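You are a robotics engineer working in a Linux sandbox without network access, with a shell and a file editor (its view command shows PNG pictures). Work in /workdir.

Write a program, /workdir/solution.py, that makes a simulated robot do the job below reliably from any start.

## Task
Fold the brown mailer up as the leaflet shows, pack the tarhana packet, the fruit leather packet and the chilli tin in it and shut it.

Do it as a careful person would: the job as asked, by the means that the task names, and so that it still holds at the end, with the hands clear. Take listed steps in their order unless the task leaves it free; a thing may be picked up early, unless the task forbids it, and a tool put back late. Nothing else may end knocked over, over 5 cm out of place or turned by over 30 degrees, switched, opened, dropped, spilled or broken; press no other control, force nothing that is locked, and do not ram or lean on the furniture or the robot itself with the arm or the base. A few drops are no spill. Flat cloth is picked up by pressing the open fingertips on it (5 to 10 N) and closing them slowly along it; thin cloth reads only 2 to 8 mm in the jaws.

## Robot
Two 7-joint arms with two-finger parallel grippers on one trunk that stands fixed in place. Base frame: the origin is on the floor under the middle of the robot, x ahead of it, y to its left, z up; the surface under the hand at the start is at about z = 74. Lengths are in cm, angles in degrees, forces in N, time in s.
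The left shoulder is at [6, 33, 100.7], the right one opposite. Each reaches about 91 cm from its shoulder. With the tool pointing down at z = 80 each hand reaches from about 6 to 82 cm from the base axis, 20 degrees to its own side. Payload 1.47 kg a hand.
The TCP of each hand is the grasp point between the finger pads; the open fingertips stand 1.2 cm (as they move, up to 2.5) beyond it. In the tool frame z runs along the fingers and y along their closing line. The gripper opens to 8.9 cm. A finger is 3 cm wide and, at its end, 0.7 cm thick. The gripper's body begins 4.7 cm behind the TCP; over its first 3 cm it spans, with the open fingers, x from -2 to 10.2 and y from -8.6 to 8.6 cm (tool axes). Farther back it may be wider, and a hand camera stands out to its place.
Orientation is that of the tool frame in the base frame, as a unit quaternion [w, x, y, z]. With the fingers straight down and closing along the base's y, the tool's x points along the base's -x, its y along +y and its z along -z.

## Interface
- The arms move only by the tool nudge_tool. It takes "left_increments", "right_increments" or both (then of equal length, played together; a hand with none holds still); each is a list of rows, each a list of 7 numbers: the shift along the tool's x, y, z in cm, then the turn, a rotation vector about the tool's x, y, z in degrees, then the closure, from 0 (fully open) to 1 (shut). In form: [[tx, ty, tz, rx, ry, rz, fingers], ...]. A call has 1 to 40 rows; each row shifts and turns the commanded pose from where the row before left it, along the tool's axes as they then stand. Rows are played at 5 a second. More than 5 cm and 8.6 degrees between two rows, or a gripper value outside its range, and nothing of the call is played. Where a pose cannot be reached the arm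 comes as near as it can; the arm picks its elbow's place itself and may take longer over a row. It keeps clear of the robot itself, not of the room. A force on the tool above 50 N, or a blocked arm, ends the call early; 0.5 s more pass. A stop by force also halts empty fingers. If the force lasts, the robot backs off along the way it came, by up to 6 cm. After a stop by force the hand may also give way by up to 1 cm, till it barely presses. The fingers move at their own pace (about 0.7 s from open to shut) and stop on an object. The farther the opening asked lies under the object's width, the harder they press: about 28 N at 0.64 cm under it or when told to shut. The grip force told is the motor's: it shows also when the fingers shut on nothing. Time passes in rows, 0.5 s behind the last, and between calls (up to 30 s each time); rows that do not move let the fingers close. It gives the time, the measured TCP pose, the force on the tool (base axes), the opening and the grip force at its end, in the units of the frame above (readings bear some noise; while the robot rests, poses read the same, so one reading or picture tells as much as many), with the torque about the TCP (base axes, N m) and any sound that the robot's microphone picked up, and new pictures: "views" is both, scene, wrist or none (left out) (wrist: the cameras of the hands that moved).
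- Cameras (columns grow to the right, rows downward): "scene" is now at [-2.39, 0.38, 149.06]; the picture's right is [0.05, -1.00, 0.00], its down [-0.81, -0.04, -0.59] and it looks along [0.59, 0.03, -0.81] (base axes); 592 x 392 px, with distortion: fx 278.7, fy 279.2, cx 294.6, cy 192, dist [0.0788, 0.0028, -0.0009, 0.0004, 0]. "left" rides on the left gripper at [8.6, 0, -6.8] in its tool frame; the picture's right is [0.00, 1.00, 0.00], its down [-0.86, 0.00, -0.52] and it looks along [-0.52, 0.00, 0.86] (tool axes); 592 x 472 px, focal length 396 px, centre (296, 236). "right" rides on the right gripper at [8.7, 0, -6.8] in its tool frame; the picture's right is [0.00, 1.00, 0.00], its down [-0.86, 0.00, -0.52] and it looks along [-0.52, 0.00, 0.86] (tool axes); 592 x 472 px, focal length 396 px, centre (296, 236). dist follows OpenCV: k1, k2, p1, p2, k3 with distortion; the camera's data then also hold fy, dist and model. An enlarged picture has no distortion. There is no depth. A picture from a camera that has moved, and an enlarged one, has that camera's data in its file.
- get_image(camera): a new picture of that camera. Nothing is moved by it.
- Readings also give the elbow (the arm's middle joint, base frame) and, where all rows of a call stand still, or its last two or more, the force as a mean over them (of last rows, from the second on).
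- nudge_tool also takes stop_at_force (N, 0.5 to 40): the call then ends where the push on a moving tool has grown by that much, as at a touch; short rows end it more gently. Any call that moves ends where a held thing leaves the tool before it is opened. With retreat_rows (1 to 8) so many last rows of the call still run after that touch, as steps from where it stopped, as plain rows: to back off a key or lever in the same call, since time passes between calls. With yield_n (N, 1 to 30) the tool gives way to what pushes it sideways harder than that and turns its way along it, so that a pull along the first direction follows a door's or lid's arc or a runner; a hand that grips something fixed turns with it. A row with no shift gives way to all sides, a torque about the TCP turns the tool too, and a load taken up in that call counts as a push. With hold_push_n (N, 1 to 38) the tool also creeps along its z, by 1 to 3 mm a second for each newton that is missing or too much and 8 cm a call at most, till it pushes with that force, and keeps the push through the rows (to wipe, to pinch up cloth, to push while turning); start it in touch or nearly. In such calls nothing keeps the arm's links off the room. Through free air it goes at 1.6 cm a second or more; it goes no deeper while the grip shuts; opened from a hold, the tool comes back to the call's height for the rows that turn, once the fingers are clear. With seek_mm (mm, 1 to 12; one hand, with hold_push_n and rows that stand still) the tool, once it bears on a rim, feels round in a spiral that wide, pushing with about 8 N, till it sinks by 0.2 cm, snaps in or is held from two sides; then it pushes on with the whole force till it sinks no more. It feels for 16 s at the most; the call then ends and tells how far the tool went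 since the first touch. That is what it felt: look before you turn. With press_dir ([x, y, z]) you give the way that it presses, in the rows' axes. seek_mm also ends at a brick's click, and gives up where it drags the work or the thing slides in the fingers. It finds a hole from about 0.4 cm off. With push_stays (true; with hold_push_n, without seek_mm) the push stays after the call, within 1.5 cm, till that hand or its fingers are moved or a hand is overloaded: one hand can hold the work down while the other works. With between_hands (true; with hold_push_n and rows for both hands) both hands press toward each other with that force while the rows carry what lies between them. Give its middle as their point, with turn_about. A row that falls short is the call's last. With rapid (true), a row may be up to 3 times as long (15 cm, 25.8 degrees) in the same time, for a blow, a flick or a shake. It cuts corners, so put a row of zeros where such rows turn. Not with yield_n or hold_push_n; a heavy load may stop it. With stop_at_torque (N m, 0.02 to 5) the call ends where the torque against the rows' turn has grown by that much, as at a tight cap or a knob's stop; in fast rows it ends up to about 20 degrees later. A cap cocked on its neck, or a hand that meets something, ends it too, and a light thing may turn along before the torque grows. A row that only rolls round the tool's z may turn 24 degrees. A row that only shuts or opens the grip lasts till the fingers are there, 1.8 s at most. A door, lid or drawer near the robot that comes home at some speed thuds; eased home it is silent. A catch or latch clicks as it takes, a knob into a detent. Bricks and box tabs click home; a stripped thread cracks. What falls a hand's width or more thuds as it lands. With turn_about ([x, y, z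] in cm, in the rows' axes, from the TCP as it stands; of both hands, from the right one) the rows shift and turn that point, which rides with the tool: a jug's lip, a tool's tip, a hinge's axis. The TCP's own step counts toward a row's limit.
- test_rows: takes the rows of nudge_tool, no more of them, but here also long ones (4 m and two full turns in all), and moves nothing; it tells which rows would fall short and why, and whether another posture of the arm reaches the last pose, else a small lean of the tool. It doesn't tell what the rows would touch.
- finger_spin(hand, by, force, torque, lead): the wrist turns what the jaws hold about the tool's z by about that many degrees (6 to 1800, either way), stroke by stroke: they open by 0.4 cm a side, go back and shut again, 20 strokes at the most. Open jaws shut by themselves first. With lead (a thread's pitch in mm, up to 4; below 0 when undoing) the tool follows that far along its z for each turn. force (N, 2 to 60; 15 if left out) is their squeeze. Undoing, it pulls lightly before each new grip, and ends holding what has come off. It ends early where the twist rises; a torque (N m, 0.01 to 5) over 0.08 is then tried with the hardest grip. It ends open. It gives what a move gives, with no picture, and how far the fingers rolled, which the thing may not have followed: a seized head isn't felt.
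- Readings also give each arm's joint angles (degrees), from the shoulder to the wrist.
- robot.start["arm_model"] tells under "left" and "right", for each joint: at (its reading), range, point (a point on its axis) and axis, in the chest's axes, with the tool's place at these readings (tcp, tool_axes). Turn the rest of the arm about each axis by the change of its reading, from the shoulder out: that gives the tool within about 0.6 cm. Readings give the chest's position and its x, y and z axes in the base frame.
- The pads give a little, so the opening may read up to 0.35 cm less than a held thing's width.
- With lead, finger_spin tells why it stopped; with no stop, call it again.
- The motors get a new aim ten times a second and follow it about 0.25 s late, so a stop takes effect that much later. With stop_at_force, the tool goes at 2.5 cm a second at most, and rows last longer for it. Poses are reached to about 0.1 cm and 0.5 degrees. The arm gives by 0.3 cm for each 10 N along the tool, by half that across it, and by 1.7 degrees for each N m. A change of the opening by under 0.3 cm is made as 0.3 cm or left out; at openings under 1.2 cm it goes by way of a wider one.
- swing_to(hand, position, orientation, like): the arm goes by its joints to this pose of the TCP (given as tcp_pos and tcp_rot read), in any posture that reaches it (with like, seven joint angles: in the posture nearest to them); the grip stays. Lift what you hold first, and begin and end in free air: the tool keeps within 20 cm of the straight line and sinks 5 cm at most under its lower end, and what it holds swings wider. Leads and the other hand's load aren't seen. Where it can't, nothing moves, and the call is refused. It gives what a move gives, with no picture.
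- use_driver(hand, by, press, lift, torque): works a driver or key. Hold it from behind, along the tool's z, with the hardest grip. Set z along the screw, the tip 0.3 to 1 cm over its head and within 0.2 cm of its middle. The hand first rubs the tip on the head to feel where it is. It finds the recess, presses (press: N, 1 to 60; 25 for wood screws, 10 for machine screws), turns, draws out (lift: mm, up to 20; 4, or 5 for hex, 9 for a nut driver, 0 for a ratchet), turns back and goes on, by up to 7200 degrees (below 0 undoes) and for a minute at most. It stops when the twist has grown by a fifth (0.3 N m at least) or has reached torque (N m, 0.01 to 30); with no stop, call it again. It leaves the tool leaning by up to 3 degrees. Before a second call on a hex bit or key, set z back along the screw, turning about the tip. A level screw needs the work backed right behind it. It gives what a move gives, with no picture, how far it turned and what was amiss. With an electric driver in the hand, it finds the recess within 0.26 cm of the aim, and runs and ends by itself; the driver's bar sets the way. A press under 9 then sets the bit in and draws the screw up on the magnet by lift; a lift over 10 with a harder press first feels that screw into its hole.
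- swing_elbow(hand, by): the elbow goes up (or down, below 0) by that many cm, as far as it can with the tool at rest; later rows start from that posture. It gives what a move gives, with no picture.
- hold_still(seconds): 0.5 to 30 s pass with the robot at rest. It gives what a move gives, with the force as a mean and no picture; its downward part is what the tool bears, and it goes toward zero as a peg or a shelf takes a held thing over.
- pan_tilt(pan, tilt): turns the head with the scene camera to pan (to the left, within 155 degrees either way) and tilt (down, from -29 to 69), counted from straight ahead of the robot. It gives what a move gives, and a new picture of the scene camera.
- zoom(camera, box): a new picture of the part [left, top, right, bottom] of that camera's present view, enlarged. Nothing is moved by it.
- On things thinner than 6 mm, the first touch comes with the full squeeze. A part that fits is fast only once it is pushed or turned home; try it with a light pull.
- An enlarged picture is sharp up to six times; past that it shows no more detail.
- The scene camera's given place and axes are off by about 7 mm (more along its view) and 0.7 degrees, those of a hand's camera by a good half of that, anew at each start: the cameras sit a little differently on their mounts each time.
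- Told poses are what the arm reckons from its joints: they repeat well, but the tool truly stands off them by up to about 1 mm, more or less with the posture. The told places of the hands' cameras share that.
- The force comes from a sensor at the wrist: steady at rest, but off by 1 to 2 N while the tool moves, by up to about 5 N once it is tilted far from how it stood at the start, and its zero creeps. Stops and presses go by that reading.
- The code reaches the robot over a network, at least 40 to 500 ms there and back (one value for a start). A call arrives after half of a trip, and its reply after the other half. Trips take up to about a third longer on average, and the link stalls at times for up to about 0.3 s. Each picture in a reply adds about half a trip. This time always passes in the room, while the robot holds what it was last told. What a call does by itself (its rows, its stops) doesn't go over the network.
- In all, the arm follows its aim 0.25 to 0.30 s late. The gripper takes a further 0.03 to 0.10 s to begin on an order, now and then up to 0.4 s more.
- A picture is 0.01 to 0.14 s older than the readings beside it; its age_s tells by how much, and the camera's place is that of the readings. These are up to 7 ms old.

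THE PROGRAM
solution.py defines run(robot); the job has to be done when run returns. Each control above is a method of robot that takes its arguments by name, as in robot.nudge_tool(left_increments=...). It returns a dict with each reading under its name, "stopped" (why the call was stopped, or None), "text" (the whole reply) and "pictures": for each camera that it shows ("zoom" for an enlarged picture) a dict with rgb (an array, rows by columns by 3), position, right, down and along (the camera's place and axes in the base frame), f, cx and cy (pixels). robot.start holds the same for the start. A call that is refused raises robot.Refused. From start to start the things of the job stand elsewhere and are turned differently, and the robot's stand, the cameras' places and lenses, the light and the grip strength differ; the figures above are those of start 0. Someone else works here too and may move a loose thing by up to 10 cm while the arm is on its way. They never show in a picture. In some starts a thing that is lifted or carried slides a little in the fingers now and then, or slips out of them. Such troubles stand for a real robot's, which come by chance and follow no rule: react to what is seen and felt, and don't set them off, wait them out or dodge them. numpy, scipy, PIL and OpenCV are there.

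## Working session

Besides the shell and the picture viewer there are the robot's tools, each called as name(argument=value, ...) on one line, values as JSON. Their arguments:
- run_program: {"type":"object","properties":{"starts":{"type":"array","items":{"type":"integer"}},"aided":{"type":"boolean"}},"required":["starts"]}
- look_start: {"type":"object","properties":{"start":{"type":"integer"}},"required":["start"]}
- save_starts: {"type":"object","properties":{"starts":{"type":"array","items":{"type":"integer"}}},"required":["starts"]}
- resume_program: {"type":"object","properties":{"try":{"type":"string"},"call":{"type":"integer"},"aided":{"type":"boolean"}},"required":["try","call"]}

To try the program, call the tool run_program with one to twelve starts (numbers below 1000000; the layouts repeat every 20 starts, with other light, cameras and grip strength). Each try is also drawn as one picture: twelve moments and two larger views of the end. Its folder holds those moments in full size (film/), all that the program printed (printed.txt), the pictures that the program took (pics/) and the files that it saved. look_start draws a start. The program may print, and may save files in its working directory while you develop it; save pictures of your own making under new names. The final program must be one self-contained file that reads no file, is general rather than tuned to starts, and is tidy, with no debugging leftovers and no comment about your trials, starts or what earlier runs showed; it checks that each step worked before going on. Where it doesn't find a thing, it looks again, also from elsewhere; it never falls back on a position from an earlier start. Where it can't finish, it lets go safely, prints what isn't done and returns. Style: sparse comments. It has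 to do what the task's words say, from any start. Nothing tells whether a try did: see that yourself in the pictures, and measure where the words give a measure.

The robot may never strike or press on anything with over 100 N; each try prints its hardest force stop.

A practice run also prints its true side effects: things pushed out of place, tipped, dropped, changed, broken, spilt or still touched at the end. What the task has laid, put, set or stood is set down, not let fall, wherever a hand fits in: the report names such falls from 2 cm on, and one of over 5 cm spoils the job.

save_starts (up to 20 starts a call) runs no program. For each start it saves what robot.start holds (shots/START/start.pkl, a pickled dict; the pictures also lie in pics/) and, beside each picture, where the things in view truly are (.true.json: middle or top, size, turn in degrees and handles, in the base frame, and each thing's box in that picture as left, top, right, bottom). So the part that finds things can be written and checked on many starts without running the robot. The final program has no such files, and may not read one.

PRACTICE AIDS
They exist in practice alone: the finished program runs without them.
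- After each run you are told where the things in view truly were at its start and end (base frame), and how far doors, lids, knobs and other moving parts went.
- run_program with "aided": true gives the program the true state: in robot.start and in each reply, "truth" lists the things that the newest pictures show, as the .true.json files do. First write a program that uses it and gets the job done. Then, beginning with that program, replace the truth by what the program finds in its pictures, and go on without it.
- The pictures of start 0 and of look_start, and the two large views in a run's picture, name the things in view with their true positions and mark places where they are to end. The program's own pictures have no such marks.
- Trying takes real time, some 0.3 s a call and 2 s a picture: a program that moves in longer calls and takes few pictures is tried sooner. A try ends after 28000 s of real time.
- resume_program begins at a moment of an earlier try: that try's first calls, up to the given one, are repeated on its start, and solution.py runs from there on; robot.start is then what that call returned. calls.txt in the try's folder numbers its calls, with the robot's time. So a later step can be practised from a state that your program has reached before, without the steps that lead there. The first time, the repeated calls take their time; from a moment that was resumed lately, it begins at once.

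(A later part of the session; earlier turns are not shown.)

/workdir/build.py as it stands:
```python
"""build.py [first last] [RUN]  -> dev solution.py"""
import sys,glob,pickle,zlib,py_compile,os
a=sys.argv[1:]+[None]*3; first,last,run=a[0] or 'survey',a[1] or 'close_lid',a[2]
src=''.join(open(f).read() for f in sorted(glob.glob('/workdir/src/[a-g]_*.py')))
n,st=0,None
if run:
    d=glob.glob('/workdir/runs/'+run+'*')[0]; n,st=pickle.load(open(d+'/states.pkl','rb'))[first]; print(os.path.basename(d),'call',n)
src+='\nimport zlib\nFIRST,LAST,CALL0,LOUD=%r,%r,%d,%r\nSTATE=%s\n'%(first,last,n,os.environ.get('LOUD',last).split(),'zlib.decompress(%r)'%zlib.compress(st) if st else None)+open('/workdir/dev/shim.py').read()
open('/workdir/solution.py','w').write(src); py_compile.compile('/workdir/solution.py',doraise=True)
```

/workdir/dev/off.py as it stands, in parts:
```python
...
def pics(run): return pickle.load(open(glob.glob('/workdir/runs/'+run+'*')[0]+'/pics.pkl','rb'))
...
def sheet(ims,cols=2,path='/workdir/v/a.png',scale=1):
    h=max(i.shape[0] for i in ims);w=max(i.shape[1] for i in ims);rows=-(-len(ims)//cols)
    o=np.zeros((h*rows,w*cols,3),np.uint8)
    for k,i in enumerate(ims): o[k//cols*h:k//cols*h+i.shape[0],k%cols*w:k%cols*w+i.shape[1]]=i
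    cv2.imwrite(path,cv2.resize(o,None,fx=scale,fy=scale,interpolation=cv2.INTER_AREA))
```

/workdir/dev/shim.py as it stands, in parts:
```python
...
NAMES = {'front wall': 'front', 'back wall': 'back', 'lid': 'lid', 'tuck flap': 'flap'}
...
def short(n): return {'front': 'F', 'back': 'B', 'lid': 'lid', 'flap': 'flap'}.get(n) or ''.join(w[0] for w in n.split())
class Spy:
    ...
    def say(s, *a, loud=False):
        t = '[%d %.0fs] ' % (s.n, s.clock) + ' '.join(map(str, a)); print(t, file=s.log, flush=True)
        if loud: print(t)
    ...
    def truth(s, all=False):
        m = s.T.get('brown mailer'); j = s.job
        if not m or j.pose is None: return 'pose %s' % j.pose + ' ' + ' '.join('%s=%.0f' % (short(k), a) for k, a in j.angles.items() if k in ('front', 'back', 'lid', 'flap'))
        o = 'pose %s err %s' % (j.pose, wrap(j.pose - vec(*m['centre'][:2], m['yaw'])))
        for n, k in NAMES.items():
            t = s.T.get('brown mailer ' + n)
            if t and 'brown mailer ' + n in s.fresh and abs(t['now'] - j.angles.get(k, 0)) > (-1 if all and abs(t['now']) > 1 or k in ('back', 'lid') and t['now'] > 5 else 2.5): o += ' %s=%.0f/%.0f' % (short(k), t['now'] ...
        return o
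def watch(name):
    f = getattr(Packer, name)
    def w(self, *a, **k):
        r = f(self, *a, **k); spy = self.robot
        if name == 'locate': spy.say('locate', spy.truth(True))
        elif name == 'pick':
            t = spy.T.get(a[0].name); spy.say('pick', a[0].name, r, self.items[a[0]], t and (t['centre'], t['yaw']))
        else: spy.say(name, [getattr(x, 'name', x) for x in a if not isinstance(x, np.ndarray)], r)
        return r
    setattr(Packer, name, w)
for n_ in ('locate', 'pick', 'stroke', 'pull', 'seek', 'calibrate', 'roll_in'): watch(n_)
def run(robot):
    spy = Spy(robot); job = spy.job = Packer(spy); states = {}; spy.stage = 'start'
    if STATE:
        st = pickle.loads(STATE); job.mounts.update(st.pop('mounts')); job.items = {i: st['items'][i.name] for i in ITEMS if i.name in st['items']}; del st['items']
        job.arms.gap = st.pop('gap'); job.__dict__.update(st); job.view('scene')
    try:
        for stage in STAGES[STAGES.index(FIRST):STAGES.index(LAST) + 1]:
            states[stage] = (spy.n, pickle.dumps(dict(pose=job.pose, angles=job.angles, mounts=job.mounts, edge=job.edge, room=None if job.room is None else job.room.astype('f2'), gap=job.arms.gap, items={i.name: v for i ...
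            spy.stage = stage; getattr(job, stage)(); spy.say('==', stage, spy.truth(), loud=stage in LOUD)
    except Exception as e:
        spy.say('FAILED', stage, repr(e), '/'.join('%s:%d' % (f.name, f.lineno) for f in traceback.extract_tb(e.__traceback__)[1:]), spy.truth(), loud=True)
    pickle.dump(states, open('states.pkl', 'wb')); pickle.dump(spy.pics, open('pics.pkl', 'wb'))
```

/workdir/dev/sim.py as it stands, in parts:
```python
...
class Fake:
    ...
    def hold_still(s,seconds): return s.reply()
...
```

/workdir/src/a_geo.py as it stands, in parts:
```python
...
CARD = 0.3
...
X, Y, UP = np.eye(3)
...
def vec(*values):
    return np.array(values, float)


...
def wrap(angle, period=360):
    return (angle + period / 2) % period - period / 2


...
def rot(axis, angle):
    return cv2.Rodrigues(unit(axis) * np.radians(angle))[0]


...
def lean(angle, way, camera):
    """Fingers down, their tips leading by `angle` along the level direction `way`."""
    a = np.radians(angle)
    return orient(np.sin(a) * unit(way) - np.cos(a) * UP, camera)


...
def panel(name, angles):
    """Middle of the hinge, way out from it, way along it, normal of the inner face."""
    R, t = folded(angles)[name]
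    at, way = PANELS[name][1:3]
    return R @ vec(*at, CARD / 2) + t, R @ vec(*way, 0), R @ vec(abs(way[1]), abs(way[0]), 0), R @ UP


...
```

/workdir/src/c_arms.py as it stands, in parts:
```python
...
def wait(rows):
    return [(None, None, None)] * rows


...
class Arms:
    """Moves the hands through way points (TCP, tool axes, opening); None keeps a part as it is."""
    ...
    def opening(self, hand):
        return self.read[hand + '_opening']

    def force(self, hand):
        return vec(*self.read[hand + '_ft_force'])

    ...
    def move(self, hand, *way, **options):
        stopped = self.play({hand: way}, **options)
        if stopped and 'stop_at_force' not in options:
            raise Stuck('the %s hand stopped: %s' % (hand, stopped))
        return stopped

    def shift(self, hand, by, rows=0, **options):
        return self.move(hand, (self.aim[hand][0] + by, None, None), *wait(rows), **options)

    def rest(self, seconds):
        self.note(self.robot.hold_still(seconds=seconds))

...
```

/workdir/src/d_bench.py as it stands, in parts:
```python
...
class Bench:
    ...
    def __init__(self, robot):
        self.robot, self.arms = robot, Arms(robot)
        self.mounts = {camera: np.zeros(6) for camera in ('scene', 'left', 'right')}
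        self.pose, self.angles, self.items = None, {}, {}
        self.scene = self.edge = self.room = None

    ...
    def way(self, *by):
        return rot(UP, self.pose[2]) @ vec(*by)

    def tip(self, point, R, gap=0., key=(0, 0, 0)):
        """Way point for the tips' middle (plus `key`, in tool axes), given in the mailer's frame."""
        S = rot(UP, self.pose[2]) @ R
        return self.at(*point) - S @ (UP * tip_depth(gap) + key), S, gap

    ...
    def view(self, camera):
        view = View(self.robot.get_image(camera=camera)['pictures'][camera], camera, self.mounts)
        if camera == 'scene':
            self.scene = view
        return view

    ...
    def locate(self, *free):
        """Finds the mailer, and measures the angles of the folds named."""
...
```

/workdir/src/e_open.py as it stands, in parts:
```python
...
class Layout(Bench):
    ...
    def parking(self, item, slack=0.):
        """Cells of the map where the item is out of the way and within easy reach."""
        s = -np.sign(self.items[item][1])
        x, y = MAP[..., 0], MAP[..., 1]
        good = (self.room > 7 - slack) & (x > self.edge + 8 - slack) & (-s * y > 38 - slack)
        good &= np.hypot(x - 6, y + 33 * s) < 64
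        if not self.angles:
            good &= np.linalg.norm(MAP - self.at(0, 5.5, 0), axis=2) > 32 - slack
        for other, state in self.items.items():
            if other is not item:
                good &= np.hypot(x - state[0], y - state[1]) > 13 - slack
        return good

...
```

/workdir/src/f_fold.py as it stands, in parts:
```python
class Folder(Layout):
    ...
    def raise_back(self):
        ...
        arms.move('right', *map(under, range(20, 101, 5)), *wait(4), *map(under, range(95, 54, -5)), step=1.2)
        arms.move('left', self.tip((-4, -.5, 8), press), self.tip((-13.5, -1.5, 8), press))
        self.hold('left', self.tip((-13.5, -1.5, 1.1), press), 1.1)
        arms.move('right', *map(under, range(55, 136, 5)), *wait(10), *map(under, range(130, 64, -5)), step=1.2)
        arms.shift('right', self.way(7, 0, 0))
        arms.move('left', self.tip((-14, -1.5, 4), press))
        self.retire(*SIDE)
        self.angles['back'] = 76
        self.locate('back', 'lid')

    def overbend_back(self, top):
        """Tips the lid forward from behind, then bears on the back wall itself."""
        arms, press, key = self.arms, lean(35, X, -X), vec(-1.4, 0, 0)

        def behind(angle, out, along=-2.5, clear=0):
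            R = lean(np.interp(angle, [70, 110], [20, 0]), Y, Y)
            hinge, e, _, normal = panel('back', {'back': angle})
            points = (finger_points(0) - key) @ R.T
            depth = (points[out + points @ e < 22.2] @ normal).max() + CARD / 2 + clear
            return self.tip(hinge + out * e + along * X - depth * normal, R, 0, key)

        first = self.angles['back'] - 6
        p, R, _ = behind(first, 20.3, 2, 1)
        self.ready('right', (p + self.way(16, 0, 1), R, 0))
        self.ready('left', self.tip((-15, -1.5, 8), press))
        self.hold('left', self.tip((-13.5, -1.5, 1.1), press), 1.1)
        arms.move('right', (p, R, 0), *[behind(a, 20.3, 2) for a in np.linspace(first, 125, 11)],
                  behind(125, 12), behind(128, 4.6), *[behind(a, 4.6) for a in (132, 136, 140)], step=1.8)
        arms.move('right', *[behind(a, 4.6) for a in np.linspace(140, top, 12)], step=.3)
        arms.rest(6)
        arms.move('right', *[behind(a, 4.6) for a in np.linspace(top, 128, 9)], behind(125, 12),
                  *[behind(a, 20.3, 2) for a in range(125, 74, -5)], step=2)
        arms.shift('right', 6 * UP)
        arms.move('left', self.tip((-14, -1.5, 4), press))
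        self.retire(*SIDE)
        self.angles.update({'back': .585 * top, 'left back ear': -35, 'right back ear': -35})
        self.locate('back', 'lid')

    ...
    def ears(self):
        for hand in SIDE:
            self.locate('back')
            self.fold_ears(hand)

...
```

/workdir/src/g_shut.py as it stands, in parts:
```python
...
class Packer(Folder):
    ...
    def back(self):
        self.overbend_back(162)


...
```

```bash
cd /workdir && grep -h "top1\|direct\|free" runs/028*/printed.txt | cut -c1-260 | head -12; grep -l top1 runs/*/printed.txt; grep -n "back" runs/047_start12/log.txt | grep '==\|locate' | cut -c1-200;  sed -n '/== raise_front/,/== raise_back/p' runs/047_start12/log.txt | grep -v 'ready/ready\|retire' | cut -c1-130
```

```text
[14] direct F=80 B=138 lbe=-4 rbe=-4 | M [44.5, -0.3] -89.0  | [1.29 4.42 3.66] [1.  4.  5.8]
[18] top148 F=80 B=145 lbe=-20 rbe=-20 | M [44.5, -0.3] -89.0  | [1.32 4.02 3.17] [1.4 3.8 6.6]
[21] free F=80 B=85 lbe=-8 rbe=-20? | M [44.5, -0.3] -89.0 
[26] top156 F=80 B=150 lbe=-37 rbe=-37 | M [44.6, -0.3] -89.0  | [1.32 3.8  2.77] [ 2.7  4.2 10.1]
[29] free F=80 B=89 lbe=-17 rbe=-37? | M [44.5, -0.3] -89.0 
[34] top164 F=77 B=159 lid=-3 lbe=-68 rbe=-68 | M [44.6, -0.3] -89.0  | [1.36 3.4  2.09] [2.5 2.9 9. ]
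[37] free F=77 B=96 lbe=-35 rbe=-68? | M [44.5, -0.3] -89.0 
[40] back free F=77 B=96 lbe=-35 rbe=-68? | M [44.5, -0.2] -89.0 
runs/028_start17/printed.txt
runs/036_start37/printed.txt
runs/036_start57/printed.txt
runs/036_start77/printed.txt
41:[136 275s] == raise_back pose [ 44.    0.4 -92.8] err [-0.1  0.  -0.8]
58:[155 323s] == back pose [ 44.2   0.5 -92.2] err [-0.2  0.1 -0.2] lbe=-24/-35 rbe=-24/-35
[109 212s] == raise_front pose [ 44.8  -5.7 -90.4] err [-0.2  0.  -0.4]
[113 221s]     raise_back/pinch_front l e [ 0.   0.1 -0. ] F [ 0.4  0.  -0.2] o 4.0 0.0 [ 33  14  15 133 -19  30 154] 
[114 222s]     raise_back/pinch_front l e [-0.   0.1 -0. ] F [ 0.3 -0.1 -0.2] o 0.28 25.1 [ 33  14  15 133 -20  29 154] 
[115 224s]     raise_back l e [-0.1  0.1 -0. ] F [ 0.7 -0.2 -0.3] o 0.28 25.6 [ 29   8  14 142 -16  26 147] 
[119 232s]     raise_back l e [-0.1  0.   0. ] F [ 0.3  0.  -0.8] o 0.28 25.1 [ 28  -4  15 138  -7  40 139] 
[120 236s]     raise_back r e [ 0.  -0.  -0.1] F [1.7 1.  2.9] o 5.0 0.4 [-13  52  15  93  70  70 -50] 
[121 238s]     raise_back l e [-0.1 -0.  -0. ] F [ 0.4  0.4 -0.4] o 0.28 24.9 [ 28   8  14 142 -17  26 148] 
[122 240s]     raise_back/unpinch l e [-0.1  0.1 -0. ] F [ 0.1  0.  -0.6] o 3.0 0.1 [ 28  -3  16 140  -8  37 140] 
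[123 242s]     raise_back l e [-0. -0. -0.] F [-0.5  0.5 -0.2] o 0.0 23.3 [ 20  17  10 134  70  29  58] 
[124 245s]     raise_back l e [ 0.1 -0.   1. ] F [-6.7  4.5 21.7] o 0.0 22.1 [ 20  20  11 132  73  28  53] 
[125 252s]     raise_back r e [-0.1 -0.1 -0.1] F [2.3 0.8 2. ] o 5.0 0.4 [-20  34  21 117  82  66 -90] 
[126 254s]     raise_back l e [-0.1 -0.  -0. ] F [ 0.4 -0.1 -0.5] o 0.0 22.8 [ 12   1   2 144  57  42  57] 
[127 255s]     raise_back/hold/touch l e [ 0.   0.  -0.1] F [ 0.   0.2 -0.3] o 0.0 22.5 [ 12  11   3 142  66  37  46] 
[128 257s]     raise_back/hold/touch l e [-0.   0.   0.6] F [-0.2  0.5  0.5] o 0.0 22.2 [ 12  13   3 142  68  36  44] 
[129 258s]     raise_back/hold l e [0. 0. 1.] F [-9.6  3.3 27.1] o 0.0 22.0 [ 11  13   3 142  68  36  44] 
[130 267s]     raise_back r e [-0.  0.  0.] F [2.2 1.1 2.8] o 5.0 0.2 [ -21   28   22  125   88   68 -105] 
[131 268s]     raise_back r e [-0.  0. -0.] F [2.2 1.  2.5] o 5.0 0.0 [ -20   30   21  122   86   67 -100] 
[132 270s]     raise_back r e [ 0.   0.1 -0. ] F [2.  1.  2.9] o 5.0 0.1 [-26  30  17 121  79  74 -99] 
[133 271s]     raise_back l e [-0.1 -0.  -0. ] F [-0.2  0.3 -0.4] o 0.0 23.0 [ 11   7   2 143  62  38  50] 
[136 275s] locate pose [ 44.    0.4 -92.8] err [-0.1  0.  -0.8] rw=2/0
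[136 275s] == raise_back pose [ 44.    0.4 -92.8] err [-0.1  0.  -0.8]
```

```bash
cd /workdir && cat > solution.py <<'E'
def run(robot):
    for c in ('left','right','scene'):
        r=robot.get_image(camera=c)
        print(c,[(t['name'][13:],t['now']) for t in r['truth'] if 'now' in t and abs(t['now'])>1])
    robot.zoom(camera='scene',box=[200,130,400,262])
    print(robot.hold_still(seconds=1)['text'][:900])
E
```

```text
(no output)
```

resume_program(try="047_start12", call=148, aided=true)

```text
start 12: the program ran to its end; ended at 306 s after 5 calls; force stops 0; side effects: pc box back is still touched; pc box left side is still touched; pc box left roll is still touched; picture: runs/049_start12/film.png
truly, at the start (base frame, cm): brown mailer middle [56.4, -12.8, 74.1], turned -153.0 degrees; tarhana packet middle [69.7, 14.5, 75.4], turned -177.0 degrees; brown mailer inside top [56.5, -13.2, 74.3], turned -153.0 degrees; fruit leather packet middle [52.9, 24.4, 75.0], turned -66.0 degrees; chilli tin middle [49.7, -45.9, 75.5], turned -147.0 degrees; brown mailer right back ear middle [50.0, -26.0, 74.1], turned to 0.0 degrees (shut 90.0, open 0.0); brown mailer right lid wing middle [55.5, -33.3, 74.1], turned to 0.0 degrees (shut 90.0, open 0.0); brown mailer front wall middle [52.3, -4.9, 74.1], turned to 0.0 degrees (shut 90.0, open 0.0); brown mailer right wall top middle [42.9, -19.8, 74.1], turned to 0.0 degrees (shut 90.0, open 0.0); brown mailer right inner wall middle [40.2, -21.2, 74.1], turned to 0.0 degrees (shut 90.0, open 0.0); brown mailer right outer wall middle [45.6, -18.4, 74.1], turned to 0.0 degrees (shut 90.0, open 0.0); brown mailer left front ear middle [62.7, 0.4, 74.1], turned to -0.0 degrees (shut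 90.0, open 0.0); brown mailer lid middle [64.5, -28.5, 74.1], turned to -0.0 degrees (shut 90.0, open 0.0); brown mailer back wall middle [60.5, -20.7, 74.1], turned to -0.0 degrees (shut 90.0, open 0.0); brown mailer right front ear middle [41.9, -10.4, 74.1], turned to -0.0 degrees (shut 90.0, open 0.0); brown mailer tuck flap middle [68.3, -35.9, 74.1], turned to -0.0 degrees (shut 90.0, open 0.0)
truly, at the end (base frame, cm): brown mailer middle [44.2, 0.4, 74.1], turned -92.0 degrees; brown mailer inside top [44.6, 0.4, 74.3], turned -92.0 degrees; fruit leather packet middle [49.5, 41.0, 75.0], turned -46.0 degrees; chilli tin middle [47.0, -47.4, 75.5], turned -151.0 degrees; brown mailer left wall top middle [44.8, 15.5, 74.1], turned to 0.5 degrees (shut 90.0, open 0.0); brown mailer back wall middle [48.0, 0.2, 75.6], turned to 149.4 degrees (shut 90.0, open 0.0); brown mailer left outer wall middle [44.7, 12.5, 74.1], turned to -0.0 degrees (shut 90.0, open 0.0); brown mailer left inner wall middle [45.0, 18.6, 74.2], turned to 0.3 degrees (shut 90.0, open 0.0); brown mailer left front ear middle [38.1, 12.3, 76.7], turned to -0.9 degrees (shut 90.0, open 0.0); brown mailer left lid wing middle [40.7, 10.7, 80.0], turned to 0.0 degrees (shut 90.0, open 0.0); brown mailer left back ear middle [49.3, 11.5, 76.7], turned to -30.9 degrees (shut 90.0, open 0.0); brown mailer lid middle [40.4, 0.5, 79.9], turned to 1.1 degrees (shut 90.0, open 0.0); brown mailer front wall middle [37.7, 0.6, 76.8], turned to 81.5 degrees (shut 90.0, open 0.0); brown mailer right back ear middle [48.4, -11.1, 76.7], turned to -30.9 degrees (shut 90.0, open 0.0); brown mailer right lid wing middle [39.8, -9.7, 79.9], turned to 1.4 degrees (shut 90.0, open 0.0); brown mailer tuck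 flap middle [33.1, 0.8, 84.0], turned to 0.1 degrees (shut 90.0, open 0.0)
truly, parts that move: brown mailer right back ear turns from 90 (shut) to 0 (open) degrees: 0 at the start, -30.9 to 0 on the way, -30.9 at the end; brown mailer right lid wing turns from 90 (shut) to 0 (open) degrees: 0 at the start, 0 to 11.9 on the way, 1.4 at the end; brown mailer front wall turns from 90 (shut) to 0 (open) degrees: 0 at the start, 0 to 138.5 on the way, 81.5 at the end; brown mailer right wall top turns from 90 (shut) to 0 (open) degrees: 0 at the start, 0 to 0 on the way, -0 at the end; brown mailer right inner wall turns from 90 (shut) to 0 (open) degrees: 0 at the start, 0 to 0 on the way, 0 at the end; brown mailer right outer wall turns from 90 (shut) to 0 (open) degrees: 0 at the start, 0 to 0.1 on the way, 0 at the end; brown mailer left front ear turns from 90 (shut) to 0 (open) degrees: -0 at the start, -8 to -0 on the way, -0.9 at the end; brown mailer lid turns from 90 (shut) to 0 (open) degrees: -0 at the start, -0 to 5 on the way, 1.1 at the end
left [('back wall', 146.3), ('left back ear', -20.4), ('lid', 1.1), ('front wall', 81.5), ('right back ear', -20.4), ('right lid wing', 1.4)]
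right [('back wall', 146.7), ('left back ear', -21.5), ('lid', 1.1), ('front wall', 81.5), ('right back ear', -21.5), ('right lid wing', 1.4)]
scene [('back wall', 147.0), ('left back ear', -22.6), ('lid', 1.1), ('front wall', 81.5), ('right back ear', -22.6), ('right lid wing', 1.4)]
clock: 306.4
left_tcp_pos: [43.24, 15.48, 77.04]
left_tcp_rot: [0.208, 0.691, 0.657, -0.217]
left_ft_force: [-8.3, 2.4, 26.4]
left_mean force: [-8.15, 2.41, 26.39]
left_torque: [-0.05, 0.21, 0.03]
left_opening: 0.0
left_gripper_force: 22.2
left_joint angles: [2.8, 13.3, 10.7, 141.8, 63.6, 36.1, 43.8]
left_elbow: [17.7, 31.5, 128.01]
right_tcp_pos: [47.66, 2.61, 79.26]
right_tcp_rot: [-0.001, 1.0, -0.024, 0.002]
right_ft_force: [3.0, -4.0, 15.7]
right_mean force: [3.16, -4.21, 16.46]
right_torque: [-0.1, 0.17, 0.06]
right_opening: 0.0
right_gripper_force: 22.2
right_joint angles: [33.1, 28.4, 8.0, 109.7, -5.7, 42.2, 47.2]
right_elbow: [21.1, -22.31, 124.0]
chest position: [-0.09, -0.01, 100.7]
chest axes: [[1.0, 0.0, 0.0007], [0.0, 1.0, 0.0002], [-0.0007, -0.0002, 1.0]]
head pan, tilt: [-0.1, 51.9]
```

```bash
cd /workdir && python3 - <<'E'
p='src/f_fold.py'; s=open(p).read()
s=s.replace("        arms.rest(6)\n        arms.move('right', *[behind(a, 4.6) for a in np.linspace(top, 128, 9)]","        arms.rest(10)\n        arms.move('right', *[behind(a, 4.6) for a in np.linspace(top, 128, 9)]")
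s=s.replace("self.locate('back', 'lid')","self.locate('back')")
open(p,'w').write(s)
p='src/g_shut.py'; s=open(p).read()
s=s.replace("""        self.overbend_back(162)
""","""        for top in (164, 166, 169, 172):
            if self.angles['back'] < 91:
                self.overbend_back(top)
""")
open(p,'w').write(s)
p='dev/shim.py'; s=open(p).read()
s=s.replace("        else: spy.say(name,","        elif name == 'crease_side': self.view('scene'); spy.say('creased', spy.truth(True))\n        else: spy.say(name,").replace("'roll_in'):","'roll_in', 'crease_side'):")
s=s.replace("o = 'pose %s err %s' % (j.pose, wrap(j.pose - vec(*m['centre'][:2], m['yaw'])))","o = 'pose %s err %s (B%.0f lid%.0f)' % (j.pose, wrap(j.pose - vec(*m['centre'][:2], m['yaw'])), j.angles.get('back', 0), j.angles.get('lid', 0))")
open(p,'w').write(s)
E
sed -i "s/        self.pose, self.angles, self.items = None, {}, {}/        self.pose, self.angles, self.items = None, dict.fromkeys(PANELS, 0.), {}/" src/d_bench.py
sed -i "s/        if not self.angles:/        if not self.angles['front']:/" src/e_open.py
sed -i "s/job.__dict__.update(st); job.view/job.angles.update(st.pop('angles')); job.__dict__.update(st); job.view/" dev/shim.py
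LOUD='back ears sides pack_all wings crease_flap close_lid' python3 build.py back close_lid 047_start12
```

```text
047_start12 call 136
```

resume_program(try="047_start12", call=136, aided=true)

```text
start 12: the program ran to its end; ended at 844 s after 252 calls; force stops 0; side effects: none; picture: runs/050_start12/film.png
truly, at the start (base frame, cm): brown mailer middle [56.4, -12.8, 74.1], turned -153.0 degrees; tarhana packet middle [69.7, 14.5, 75.4], turned -177.0 degrees; brown mailer inside top [56.5, -13.2, 74.3], turned -153.0 degrees; fruit leather packet middle [52.9, 24.4, 75.0], turned -66.0 degrees; chilli tin middle [49.7, -45.9, 75.5], turned -147.0 degrees; brown mailer right back ear middle [50.0, -26.0, 74.1], turned to 0.0 degrees (shut 90.0, open 0.0); brown mailer right lid wing middle [55.5, -33.3, 74.1], turned to 0.0 degrees (shut 90.0, open 0.0); brown mailer front wall middle [52.3, -4.9, 74.1], turned to 0.0 degrees (shut 90.0, open 0.0); brown mailer right wall top middle [42.9, -19.8, 74.1], turned to 0.0 degrees (shut 90.0, open 0.0); brown mailer right inner wall middle [40.2, -21.2, 74.1], turned to 0.0 degrees (shut 90.0, open 0.0); brown mailer right outer wall middle [45.6, -18.4, 74.1], turned to 0.0 degrees (shut 90.0, open 0.0); brown mailer left front ear middle [62.7, 0.4, 74.1], turned to -0.0 degrees (shut 90.0, open 0.0); brown mailer lid middle [64.5, -28.5, 74.1], turned to -0.0 degrees (shut 90.0, open 0.0); brown mailer back wall middle [60.5, -20.7, 74.1], turned to -0.0 degrees (shut 90.0, open 0.0); brown mailer right front ear middle [41.9, -10.4, 74.1], turned to -0.0 degrees (shut 90.0, open 0.0); brown mailer tuck flap middle [68.3, -35.9, 74.1], turned to -0.0 degrees (shut 90.0, open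 0.0)
truly, at the end (base frame, cm): brown mailer middle [39.9, 0.8, 74.1], turned -97.0 degrees; tarhana packet middle [40.8, 1.5, 75.7], turned -6.0 degrees; fruit leather packet middle [40.6, 6.2, 75.3], turned 174.0 degrees; chilli tin middle [36.7, -3.5, 75.8], turned 39.0 degrees; brown mailer left lid wing middle [40.8, 9.0, 81.9], turned to 90.7 degrees (shut 90.0, open 0.0); brown mailer right lid wing middle [38.9, -7.3, 81.9], turned to 90.3 degrees (shut 90.0, open 0.0); brown mailer left wall top middle [40.9, 9.8, 79.7], turned to 86.1 degrees (shut 90.0, open 0.0); brown mailer right wall top middle [38.9, -8.1, 79.7], turned to 89.1 degrees (shut 90.0, open 0.0); brown mailer left outer wall middle [41.0, 10.1, 76.9], turned to 89.5 degrees (shut 90.0, open 0.0); brown mailer tuck flap middle [34.3, 1.5, 86.4], turned to 54.7 degrees (shut 90.0, open 0.0); brown mailer left front ear middle [37.6, 10.2, 76.7], turned to 89.5 degrees (shut 90.0, open 0.0); brown mailer left inner wall middle [40.9, 9.4, 77.0], turned to 93.1 degrees (shut 90.0, open 0.0); brown mailer right outer wall middle [38.8, -8.5, 76.9], turned to 89.5 degrees (shut 90.0, open 0.0); brown mailer right inner wall middle [38.9, -7.8, 77.0], turned to 90.2 degrees (shut 90.0, open 0.0); brown mailer right front ear middle [35.5, -7.7, 76.7], turned to 89.5 degrees (shut 90.0, open 0.0); brown mailer lid middle [41.2, 0.7, 83.4], turned to 50.1 degrees (shut 90.0, open 0.0)
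truly, parts that move: brown mailer right back ear turns from 90 (shut) to 0 (open) degrees: 0 at the start, -64.9 to 150.8 on the way, 89.5 at the end; brown mailer right lid wing turns from 90 (shut) to 0 (open) degrees: 0 at the start, 0 to 155.2 on the way, 90.3 at the end; brown mailer front wall turns from 90 (shut) to 0 (open) degrees: 0 at the start, 0 to 138.5 on the way, 90.7 at the end; brown mailer right wall top turns from 90 (shut) to 0 (open) degrees: 0 at the start, 0 to 98.4 on the way, 89.1 at the end; brown mailer right inner wall turns from 90 (shut) to 0 (open) degrees: 0 at the start, 0 to 108.2 on the way, 90.2 at the end; brown mailer right outer wall turns from 90 (shut) to 0 (open) degrees: 0 at the start, 0 to 90.4 on the way, 89.5 at the end; brown mailer left front ear turns from 90 (shut) to 0 (open) degrees: -0 at the start, -8 to 151.1 on the way, 89.5 at the end; brown mailer lid turns from 90 (shut) to 0 (open) degrees: -0 at the start, -36.8 to 86.1 on the way, 50.1 at the end
[149 304s]     back/overbend_back r e [ 0.7 -0.1  1.5] F [ 3.5 -5.9 20.5] o 0.0 21.9 [ 33  29   8 109  -6  42  47] OFF
[156 327s] == back pose [ 44.1   0.5 -92.7] err [-0.1  0.1 -0.7] (B99 lid-4)
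[200 435s] == ears pose [ 43.9   0.4 -92.9] err [0.1 0.  0.1] (B92 lid-4) lbe=84/88
[260 583s] == sides pose [ 43.6   0.4 -93.8] err [0.1 0.  0.2] (B92 lid-4) lt=86/90 li=93/90
[328 709s] == pack_all pose [ 43.4   0.4 -94.1] err [-0.2  0.1 -0.1] (B92 lid-4) lt=86/90 li=93/90
[362 781s] == wings pose [ 43.2   0.3 -94.6] err [-0.  -0.1  0.4] (B92 lid-5) lt=86/90 li=93/90
[377 817s] == crease_flap pose [ 43.    0.5 -94.9] err [-0.1  0.1  0.1] (B92 lid3) F=90/84 B=91/92 lt=86/90 li=93/90
[384 838s] STOP close_lid stopped in row 3 (right hand): the held thing left the tool; the commanded pose is now the measured one
[388 844s] == close_lid pose [ 39.9   0.9 -96.8] err [-0.   0.1  0.2] (B92 lid83) flap=55/90 lt=86/90 li=93/90
```

```bash
cd /workdir && grep 'creased\|heard' runs/050_start12/log.txt | cut -c1-200; sed -n '/== wings/,$p' runs/050_start12/log.txt | grep -v 'ready/ready\|retire' | cut -c1-140; sed -n '/^def straddle/,$p' dev/lid.py; cat runs/043_start17/printed.txt | tail -22 | cut -c1-200
```

```text
[217 471s] creased pose [ 43.8   0.5 -93.5] err [-0.  -0.   0.5] (B92 lid-4) F=89/89 B=86/92 lfe=88/88 lbe=84/88 ro=49/52 rt=46/35 ri=2/25
[226 501s] heard click, click fold_side/roll_in
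[247 546s] creased pose [ 43.6   0.4 -93.8] err [0.  0.  0.2] (B92 lid-4) F=89/89 B=88/92 lid=0/-4 lo=49/52 lt=45/35 li=2/25 rfe=90/88 ro=90/90 rt=89/90 ri=90/90
[256 576s] heard click, click fold_side/roll_in
[362 781s] == wings pose [ 43.2   0.3 -94.6] err [-0.  -0.1  0.4] (B92 lid-5) lt=86/90 li=93/90
[363 781s] locate pose [ 43.    0.5 -94.9] err [-0.2  0.1  0.1] (B92 lid-5) lfe=90/88 lo=90/90 lt=86/90 li=93/90 lw=91/91 rfe=90/88 ro=90/90
[370 795s]     hold_wall/hold/touch l e [ 0.  -0.  -0.1] F [-0.3  0.2 -0.1] o 0.0 22.6 [-11  27  12 128  74  69 117] 
[371 796s]     hold_wall/hold/touch l e [-0.  -0.   0.7] F [-0.6  0.6  0.8] o 0.0 22.6 [-11  29  12 128  74  69 116] 
[372 798s]     hold_wall/hold l e [ 0.  -0.1  0.5] F [-3.4  1.5 13.2] o 0.0 22.5 [-11  29  12 128  75  69 116] 
[373 800s]     crease_flap r e [-0.  0.  0.] F [-0.4 -0.2  0. ] o 4.0 0.1 [ 25  16  12  97  -1  69 -48] 
[374 802s]     crease_flap r e [-0.   0.1 -0. ] F [0.3 1.9 0.1] o 0.32 24.4 [ 25  17  12  98  -1  68 -48] 
[375 807s]     crease_flap r e [0.2 0.1 0.4] F [1.1 0.3 4.1] o 0.32 25.2 [  41   14    6  129 -109   51   52] 
[377 817s]     crease_flap r e [-0.   0.1 -0.1] F [-0.1  1.4 -2.5] o 4.0 0.1 [ 55   4  20 144 -93  76  57] 
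[377 817s] == crease_flap pose [ 43.    0.5 -94.9] err [-0.1  0.1  0.1] (B92 lid3) F=90/84 B=91/92 lt=86/90 li=93/90
[378 820s]     close_lid r e [ 0.   0.1 -0.1] F [-0.4  0.   0. ] o 8.83 0.1 [ 49  12 -10 114   3  54 -48] 
[379 824s]     close_lid r e [ 0.   0.1 -0.1] F [1.1 0.5 0.4] o 8.88 1.3 [ 53   4  -6 129   0  47 -38] 
[380 831s]     close_lid r e [0.1 0.2 0.8] F [-6.2 -4.1 16.6] o 7.08 10.8 [ 55   8  -8 137 -36  27  -6] 
[381 832s]     close_lid l e [-0.1 -0.   0. ] F [-0.3  0.4 -0.2] o 0.0 22.5 [-14  25   9 128  70  74 119] 
[382 834s]     close_lid r e [0.2 0.1 0.2] F [0.5 0.  4.9] o 8.04 2.4 [ 48  10   0 133   0  37 -37] 
[383 837s]     close_lid r e [0.1 0.2 0.2] F [0.2 0.5 5.7] o 8.25 3.4 [ 48  11   0 133   0  35 -37] 
[384 838s] STOP close_lid stopped in row 3 (right hand): the held thing left the tool; the commanded pose is now the measured one
[384 838s]     close_lid r e [ 0.   0.1 -4.4] F [-0.4 -0.2  0.2] o 7.97 0.1 [ 47   5   0 131   0  44 -37] 
[385 840s]     close_lid l e [ 0. -0. -0.] F [-0.7  0.1 -0.4] o 0.0 22.3 [-14  25   9 128  70  74 119] 
[385 840s]     close_lid r e [-0.1 -0.1  0.1] F [-0.3  0.1 -0.5] o 7.97 0.0 [ 47   0   1 128   0  51 -37] 
[388 844s] locate pose [ 39.9   0.9 -96.8] err [-0.   0.1  0.2] (B92 lid83) flap=55/90 lfe=90/88 lbe=90/88 lo=90/90 lt=86/90 li=93/90 lw=91/
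[388 844s] == close_lid pose [ 39.9   0.9 -96.8] err [-0.   0.1  0.2] (B92 lid83) flap=55/90 lt=86/90 li=93/90
def straddle(b,a,f,pitch,r=3.4,o=None,sl=None):
    ang={**UPR,'lid':a,'tuck':f}; H,e,l,n=panel('lid',ang); R=rot([1,0,0],pitch)@lean(0,(0,1),[-1,0,0]); y=R[:,1]*np.sign(R[1,1])
    if o is None:
        Hf,ef,_,nf=panel('tuck',ang); q=Hf+r*ef-.15*nf; o=((q-H)@n+.15)/-(y@n); c=q+y*o/2
    else: c=H+sl*e-.15*n-y*o/2
    return b.tip(c+A(1,0,0),R,clos(min(o,8.9)))
def shut(b):
    h='right'; w=straddle(b,0,0,0,o=8.8,sl=9)
    b.go(right=[(w[0]+A(0,0,11)+b.M@A(0,-4,0),w[1],w[2]),(w[0]+A(0,0,9)+b.M@A(0,1,0),w[1],w[2])]); b.go(right=[(w[0]+b.M@A(0,1,0),w[1],w[2])]); b.look('straddle',h,pic=True)
    b.go(right=[straddle(b,a,0,0,o=8.8,sl=np.interp(a,[0,50],[9,10.3])) for a in range(0,51,5)]+[(None,None)]*2,step=1); b.look('lid',h)
    for W in (((50,45,-5),(50,55,-3),(50,65,2),(51,75,8),(52,85,13),(53,95,17),(54,104,20),(56,108,20)),((60,108,20),(64,107,20),(67,107,20),(70,105,20),(73,104,20))):
        b.go(right=[straddle(b,a,f,p,r=3.8) for a,f,p in W]+[(None,None)]*2,step=.5); b.look('tuck',h,('scene','right'),pic=True)
    b.rel('left',(-4,0,3))
    b.go(right=[straddle(b,73,0,5,o=8,sl=8.5)]+[straddle(b,a,0,0,o=8,sl=9) for a in (76,80,84,88)],step=.7); b.look('down',h)
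    b.go(right=[straddle(b,96,0,0,o=8,sl=9)],step=.2,stop_at_force=12); b.look('home',h)
    b.rel(h,(0,0,12)); b.rel('left',(-4,0,5)); b.look('free',pic=True); b.take(b.r.hold_still(seconds=20)); b.look('20s',None,('scene','right'),pic=True)
[79] rw157 rw=159 | M [44.5, -0.2] -90.0  | [ 5.03  3.16 12.11] [ 1.39 -0.72  1.  ]
[83] rw free rw=93 | M [44.5, -0.2] -90.0 
[90] pinched rw=93 | M [44.5, -0.3] -89.0  | [ 2.63  6.41 16.93] [2.91 0.75 4.  ]
    0.31
[96] lw40 lw=30 rw=93 | M [44.4, -0.3] -88.0  | [-11.57   5.67  12.18] [-3.06  2.55  0.8 ]
[98] lw157 lw=158 rw=93 | M [44.5, -0.3] -89.0  | [-4.96  3.13 12.14] [-1.42 -1.28  0.  ]
[102] lw free lw=92 rw=93 | M [44.5, -0.3] -89.0 
   NEWKEY stopped in row 6 (left hand) the force on the tool changed by as much as was asked; the commanded pose now lies on the row's line, as far along as the tool got
[110] held lw=92 rw=93 | M [44.5, -0.3] -89.0  | [-8.84  3.    6.16] [-2.14 -2.36 14.5 ]
[113] flap lid=-16 tuck=49 lw=92 rw=93 | M [44.5, -0.3] -89.0  | [ 0.89  9.78 18.66] [ 2.69 -0.45  7.5 ]
[28.1, 7.1, 10.0, 120.1, -33.6, 33.5, -28.3] [0.03 0.1  0.45]
[115] flap lid=-40 tuck=110 lw=92 rw=93 | M [44.5, -0.3] -89.0  | [ 0.86 13.21 15.03] [ 1.48 -0.93  3.6 ]
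[38.2, 14.8, 3.9, 126.5, -115.0, 41.2, 50.8] [-0.06  0.13  0.24]
[119] flap free lid=3 tuck=62 lw=92 rw=93 | M [44.4, -0.3] -89.0  | [ 1.04 -2.5  19.3 ] [0.31 0.79 1.  ]
[122] straddle lid=3 tuck=62 lw=92 rw=93 | M [44.4, -0.3] -89.0  | [ 1.02  3.1  14.61] [0.81 0.79 1.  ]
[124] lid lid=46 tuck=62 lw=92 rw=93 | M [44.4, -0.3] -89.0  | [ 0.98 -5.88 12.61] [1.63 1.67 3.1 ]
[127] tuck lid=53 tuck=107 lw=92 rw=93 | M [44.4, -0.3] -89.0  | [ 0.95 -2.82  9.82] [ 0.58 -1.41  3.3 ]
[130] tuck lid=70 tuck=103 lw=92 rw=93? | M [44.5, -0.3] -89.0  | [ 0.93 -2.85  6.84] [ 1.25 -2.92  6.5 ]
[133] down lid=85 tuck=94 lw=92 rw=93? | M [43.7, -0.4] -90.0  | [ 0.96 -6.84  6.32] [0.82 0.99 2.6 ]
[135] home lid=91 tuck=88 lw=92 rw=93? | M [43.7, -0.4] -90.0  | [ 0.92 -6.64  5.33] [2.34 2.06 7.2 ]
[138] free lid=91 tuck=88 lw=92 rw=93? | M [43.7, -0.4] -90.0 
[141] 20s lid=91 tuck=88 lw=92 rw=93 | M [43.7, -0.4] -90.0 
```

```bash
cd /workdir && python3 - <<'E'
s=open('build.py').read()
s=s.replace("open('/workdir/solution.py','w')","if os.environ.get('X'): src+=open('/workdir/dev/'+os.environ['X']+'.py').read()\nopen('/workdir/solution.py','w')")
open('build.py','w').write(s)
s=open('dev/shim.py').read()
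s=s.replace("def watch(name):","""def peek(self, label, *cams, keys=('front', 'back', 'lid', 'flap', 'left wing', 'right wing')):
    spy, T = self.robot, {}
    for c in cams or ('scene',):
        self.view(c); T.update({NAMES.get(n[13:]): spy.T[n]['now'] for n in spy.fresh if 'now' in spy.T[n]})
    m = spy.T['brown mailer']
    spy.say(label, ' '.join('%s=%.0f' % (short(k), T[k]) for k in keys if k in T), m['centre'], m['yaw'], 'F', self.arms.force('right'), 'o', self.arms.opening('right'), round(self.arms.gap['right'], 1), self.arms.read['right_gripper_force'], loud=True)
Packer.peek = peek
def watch(name):""")
open('dev/shim.py','w').write(s)
E
cat > dev/x1.py <<'E'
_move = Arms.move
def close_lid(self):
    arms = self.arms
    def axes(pitch):
        R = rot(X, pitch) @ lean(0, Y, -X)
        return R, R[:, 1] * np.sign(R[1, 1])
    def on_lid(lid, out, gap, pitch=0):
        (hinge, e, _, normal), (R, back) = panel('lid', {**self.angles, 'lid': lid}), axes(pitch)
        return self.tip(hinge + out * e - CARD / 2 * normal - back * gap / 2 + X, R, gap)
    def astride(lid, flap, pitch):
        angles = {**self.angles, 'lid': lid, 'flap': flap}
        (hinge, _, _, normal), (R, back) = panel('lid', angles), axes(pitch)
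        fold, e, _, inside = panel('flap', angles)
        p = fold + 3.8 * e - CARD / 2 * inside
        gap = ((p - hinge) @ normal + CARD / 2) / -(back @ normal)
        return self.tip(p + back * gap / 2 + X, R, gap)
    arms.shift('left', -.5*UP)
    self.peek('start')
    p, R, gap = on_lid(0, 9, 8.8)
    arms.move('right', *[(p + self.way(0, v, w), R, gap) for v, w in ((-4, 11), (1, 9), (1, 0))])
    arms.move('right', *[on_lid(a, 9 + .026 * a, 8.8) for a in range(0, 51, 5)], *wait(2), step=1)
    self.peek('lid50')
    for W in (((50, 45, -5), (50, 55, -3), (50, 65, 2), (51, 75, 8), (52, 85, 13), (53, 95, 17), (54, 104, 20),(56, 108, 20)), [(60, 108, 20)], [(64, 107, 20)], [(67, 107, 20)], [(70, 105, 20)], [(73, 104, 20)]):
        arms.move('right', *[astride(*a) for a in W], *wait(2), step=.5)
        self.peek(str(W[-1]), 'scene', 'right')
Packer.close_lid = close_lid
E
X=x1 python3 build.py close_lid close_lid 050
```

```text
050_start12 call 377
```

resume_program(try="050_start12", call=377, aided=true)

```text
start 12: the program ran to its end; ended at 836 s after 18 calls; force stops 1, the hardest at 56 N; side effects: pc box lid is still touched; pc box flap is still touched; picture: runs/051_start12/film.png
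truly, at the start (base frame, cm): brown mailer middle [56.4, -12.8, 74.1], turned -153.0 degrees; tarhana packet middle [69.7, 14.5, 75.4], turned -177.0 degrees; brown mailer inside top [56.5, -13.2, 74.3], turned -153.0 degrees; fruit leather packet middle [52.9, 24.4, 75.0], turned -66.0 degrees; chilli tin middle [49.7, -45.9, 75.5], turned -147.0 degrees; brown mailer right back ear middle [50.0, -26.0, 74.1], turned to 0.0 degrees (shut 90.0, open 0.0); brown mailer right lid wing middle [55.5, -33.3, 74.1], turned to 0.0 degrees (shut 90.0, open 0.0); brown mailer front wall middle [52.3, -4.9, 74.1], turned to 0.0 degrees (shut 90.0, open 0.0); brown mailer right wall top middle [42.9, -19.8, 74.1], turned to 0.0 degrees (shut 90.0, open 0.0); brown mailer right inner wall middle [40.2, -21.2, 74.1], turned to 0.0 degrees (shut 90.0, open 0.0); brown mailer right outer wall middle [45.6, -18.4, 74.1], turned to 0.0 degrees (shut 90.0, open 0.0); brown mailer left front ear middle [62.7, 0.4, 74.1], turned to -0.0 degrees (shut 90.0, open 0.0); brown mailer lid middle [64.5, -28.5, 74.1], turned to -0.0 degrees (shut 90.0, open 0.0); brown mailer back wall middle [60.5, -20.7, 74.1], turned to -0.0 degrees (shut 90.0, open 0.0); brown mailer right front ear middle [41.9, -10.4, 74.1], turned to -0.0 degrees (shut 90.0, open 0.0); brown mailer tuck flap middle [68.3, -35.9, 74.1], turned to -0.0 degrees (shut 90.0, open 0.0)
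truly, at the end (base frame, cm): brown mailer middle [34.5, 0.4, 74.1], turned -95.0 degrees; tarhana packet middle [34.2, 2.0, 75.7], turned -10.0 degrees; brown mailer inside top [34.9, 0.3, 74.3], turned -95.0 degrees; fruit leather packet middle [49.6, 41.0, 75.0], turned -45.0 degrees; chilli tin middle [30.6, -4.1, 75.8], turned 41.0 degrees; brown mailer lid middle [40.7, -0.2, 85.6], turned to 1.4 degrees (shut 90.0, open 0.0); brown mailer tuck flap middle [38.4, 0.0, 90.7], turned to 111.5 degrees (shut 90.0, open 0.0); brown mailer left lid wing middle [39.4, 8.2, 85.8], turned to 87.6 degrees (shut 90.0, open 0.0); brown mailer right lid wing middle [37.9, -8.1, 85.8], turned to 92.2 degrees (shut 90.0, open 0.0); brown mailer left back ear middle [38.7, 9.0, 76.8], turned to 89.5 degrees (shut 90.0, open 0.0); brown mailer back wall middle [40.6, -0.2, 76.9], turned to 88.8 degrees (shut 90.0, open 0.0); brown mailer left wall top middle [35.2, 9.3, 79.7], turned to 88.0 degrees (shut 90.0, open 0.0); brown mailer left outer wall middle [35.3, 9.7, 76.9], turned to 89.5 degrees (shut 90.0, open 0.0); brown mailer left inner wall middle [35.2, 9.0, 77.0], turned to 91.2 degrees (shut 90.0, open 0.0); brown mailer right inner wall middle [33.6, -9.6, 79.6], turned to 64.5 degrees (shut 90.0, open 0.0); brown mailer right back ear middle [37.1, -9.1, 76.8], turned to 86.6 degrees (shut 90.0, open 0.0)
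truly, parts that move: brown mailer right back ear turns from 90 (shut) to 0 (open) degrees: 0 at the start, -65.9 to 149.1 on the way, 86.6 at the end; brown mailer right lid wing turns from 90 (shut) to 0 (open) degrees: 0 at the start, 0 to 159.8 on the way, 92.2 at the end; brown mailer front wall turns from 90 (shut) to 0 (open) degrees: 0 at the start, 0 to 89 on the way, 88.8 at the end; brown mailer right wall top turns from 90 (shut) to 0 (open) degrees: 0 at the start, 0 to 98.5 on the way, 55 at the end; brown mailer right inner wall turns from 90 (shut) to 0 (open) degrees: 0 at the start, 0 to 109.3 on the way, 64.5 at the end; brown mailer right outer wall turns from 90 (shut) to 0 (open) degrees: 0 at the start, 0 to 90.4 on the way, 50.3 at the end; brown mailer left front ear turns from 90 (shut) to 0 (open) degrees: -0 at the start, -0.9 to 152 on the way, 89.5 at the end; brown mailer lid turns from 90 (shut) to 0 (open) degrees: -0 at the start, -6.9 to 12.6 on the way, 1.4 at the end
[380 816s] start F=89 B=91 lid=6 flap=54 lw=88 rw=92 [42.7, -0.4, 74.1] -95.0 F [-0.1  1.5 -2.3] o 4.0 4.0 0.0
[383 823s] lid50 F=89 B=91 lid=12 flap=62 lw=88 rw=92 [38.8, 0.0, 74.3] -95.0 F [-0.3 -0.2  1.3] o 8.83 8.8 0.8
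[384 825s] STOP close_lid stopped in row 6 (right hand): the held thing left the tool; the commanded pose is now the measured one
[387 829s] (56, 108, 20) B=89 lid=1 flap=106 lw=88 rw=92 [34.3, 0.2, 74.2] -95.0 F [-1.  -8.9 25.7] o 5.36 4.8 11.8
[390 831s] (60, 108, 20) B=89 lid=1 flap=110 lw=88 rw=92 [34.3, 0.2, 74.2] -95.0 F [ -1.3 -10.1  32.3] o 5.64 5.1 11.3
[391 833s] STOP close_lid stopped in row 4 (right hand): the held thing left the tool; the commanded pose is now the measured one
[394 835s] (64, 107, 20) B=89 lid=2 flap=112 lw=88 rw=92 [34.4, 0.3, 74.2] -95.0 F [ -2.5 -11.1  45.1] o 5.75 5.5 4.7
[395 836s] STOP close_lid stopped in row 2 (right hand): the force on the tool passed its limit at 56 N (the readings are from after the stop); the commanded pose is now the me
[395 836s] FAILED close_lid Stuck('the right hand stopped: stopped in row 2 (right hand): the force on the tool passed its limit at 56 N (the readings are from after the stop); the commanded pose is now the measured one') close_lid:1404/move:472 pose [ 43.    0.5 -94.9] err [8.5 0.1 0.1] (B92 lid3) B=89/92 flap=112/61 lw=88/91 ri=64/90
```

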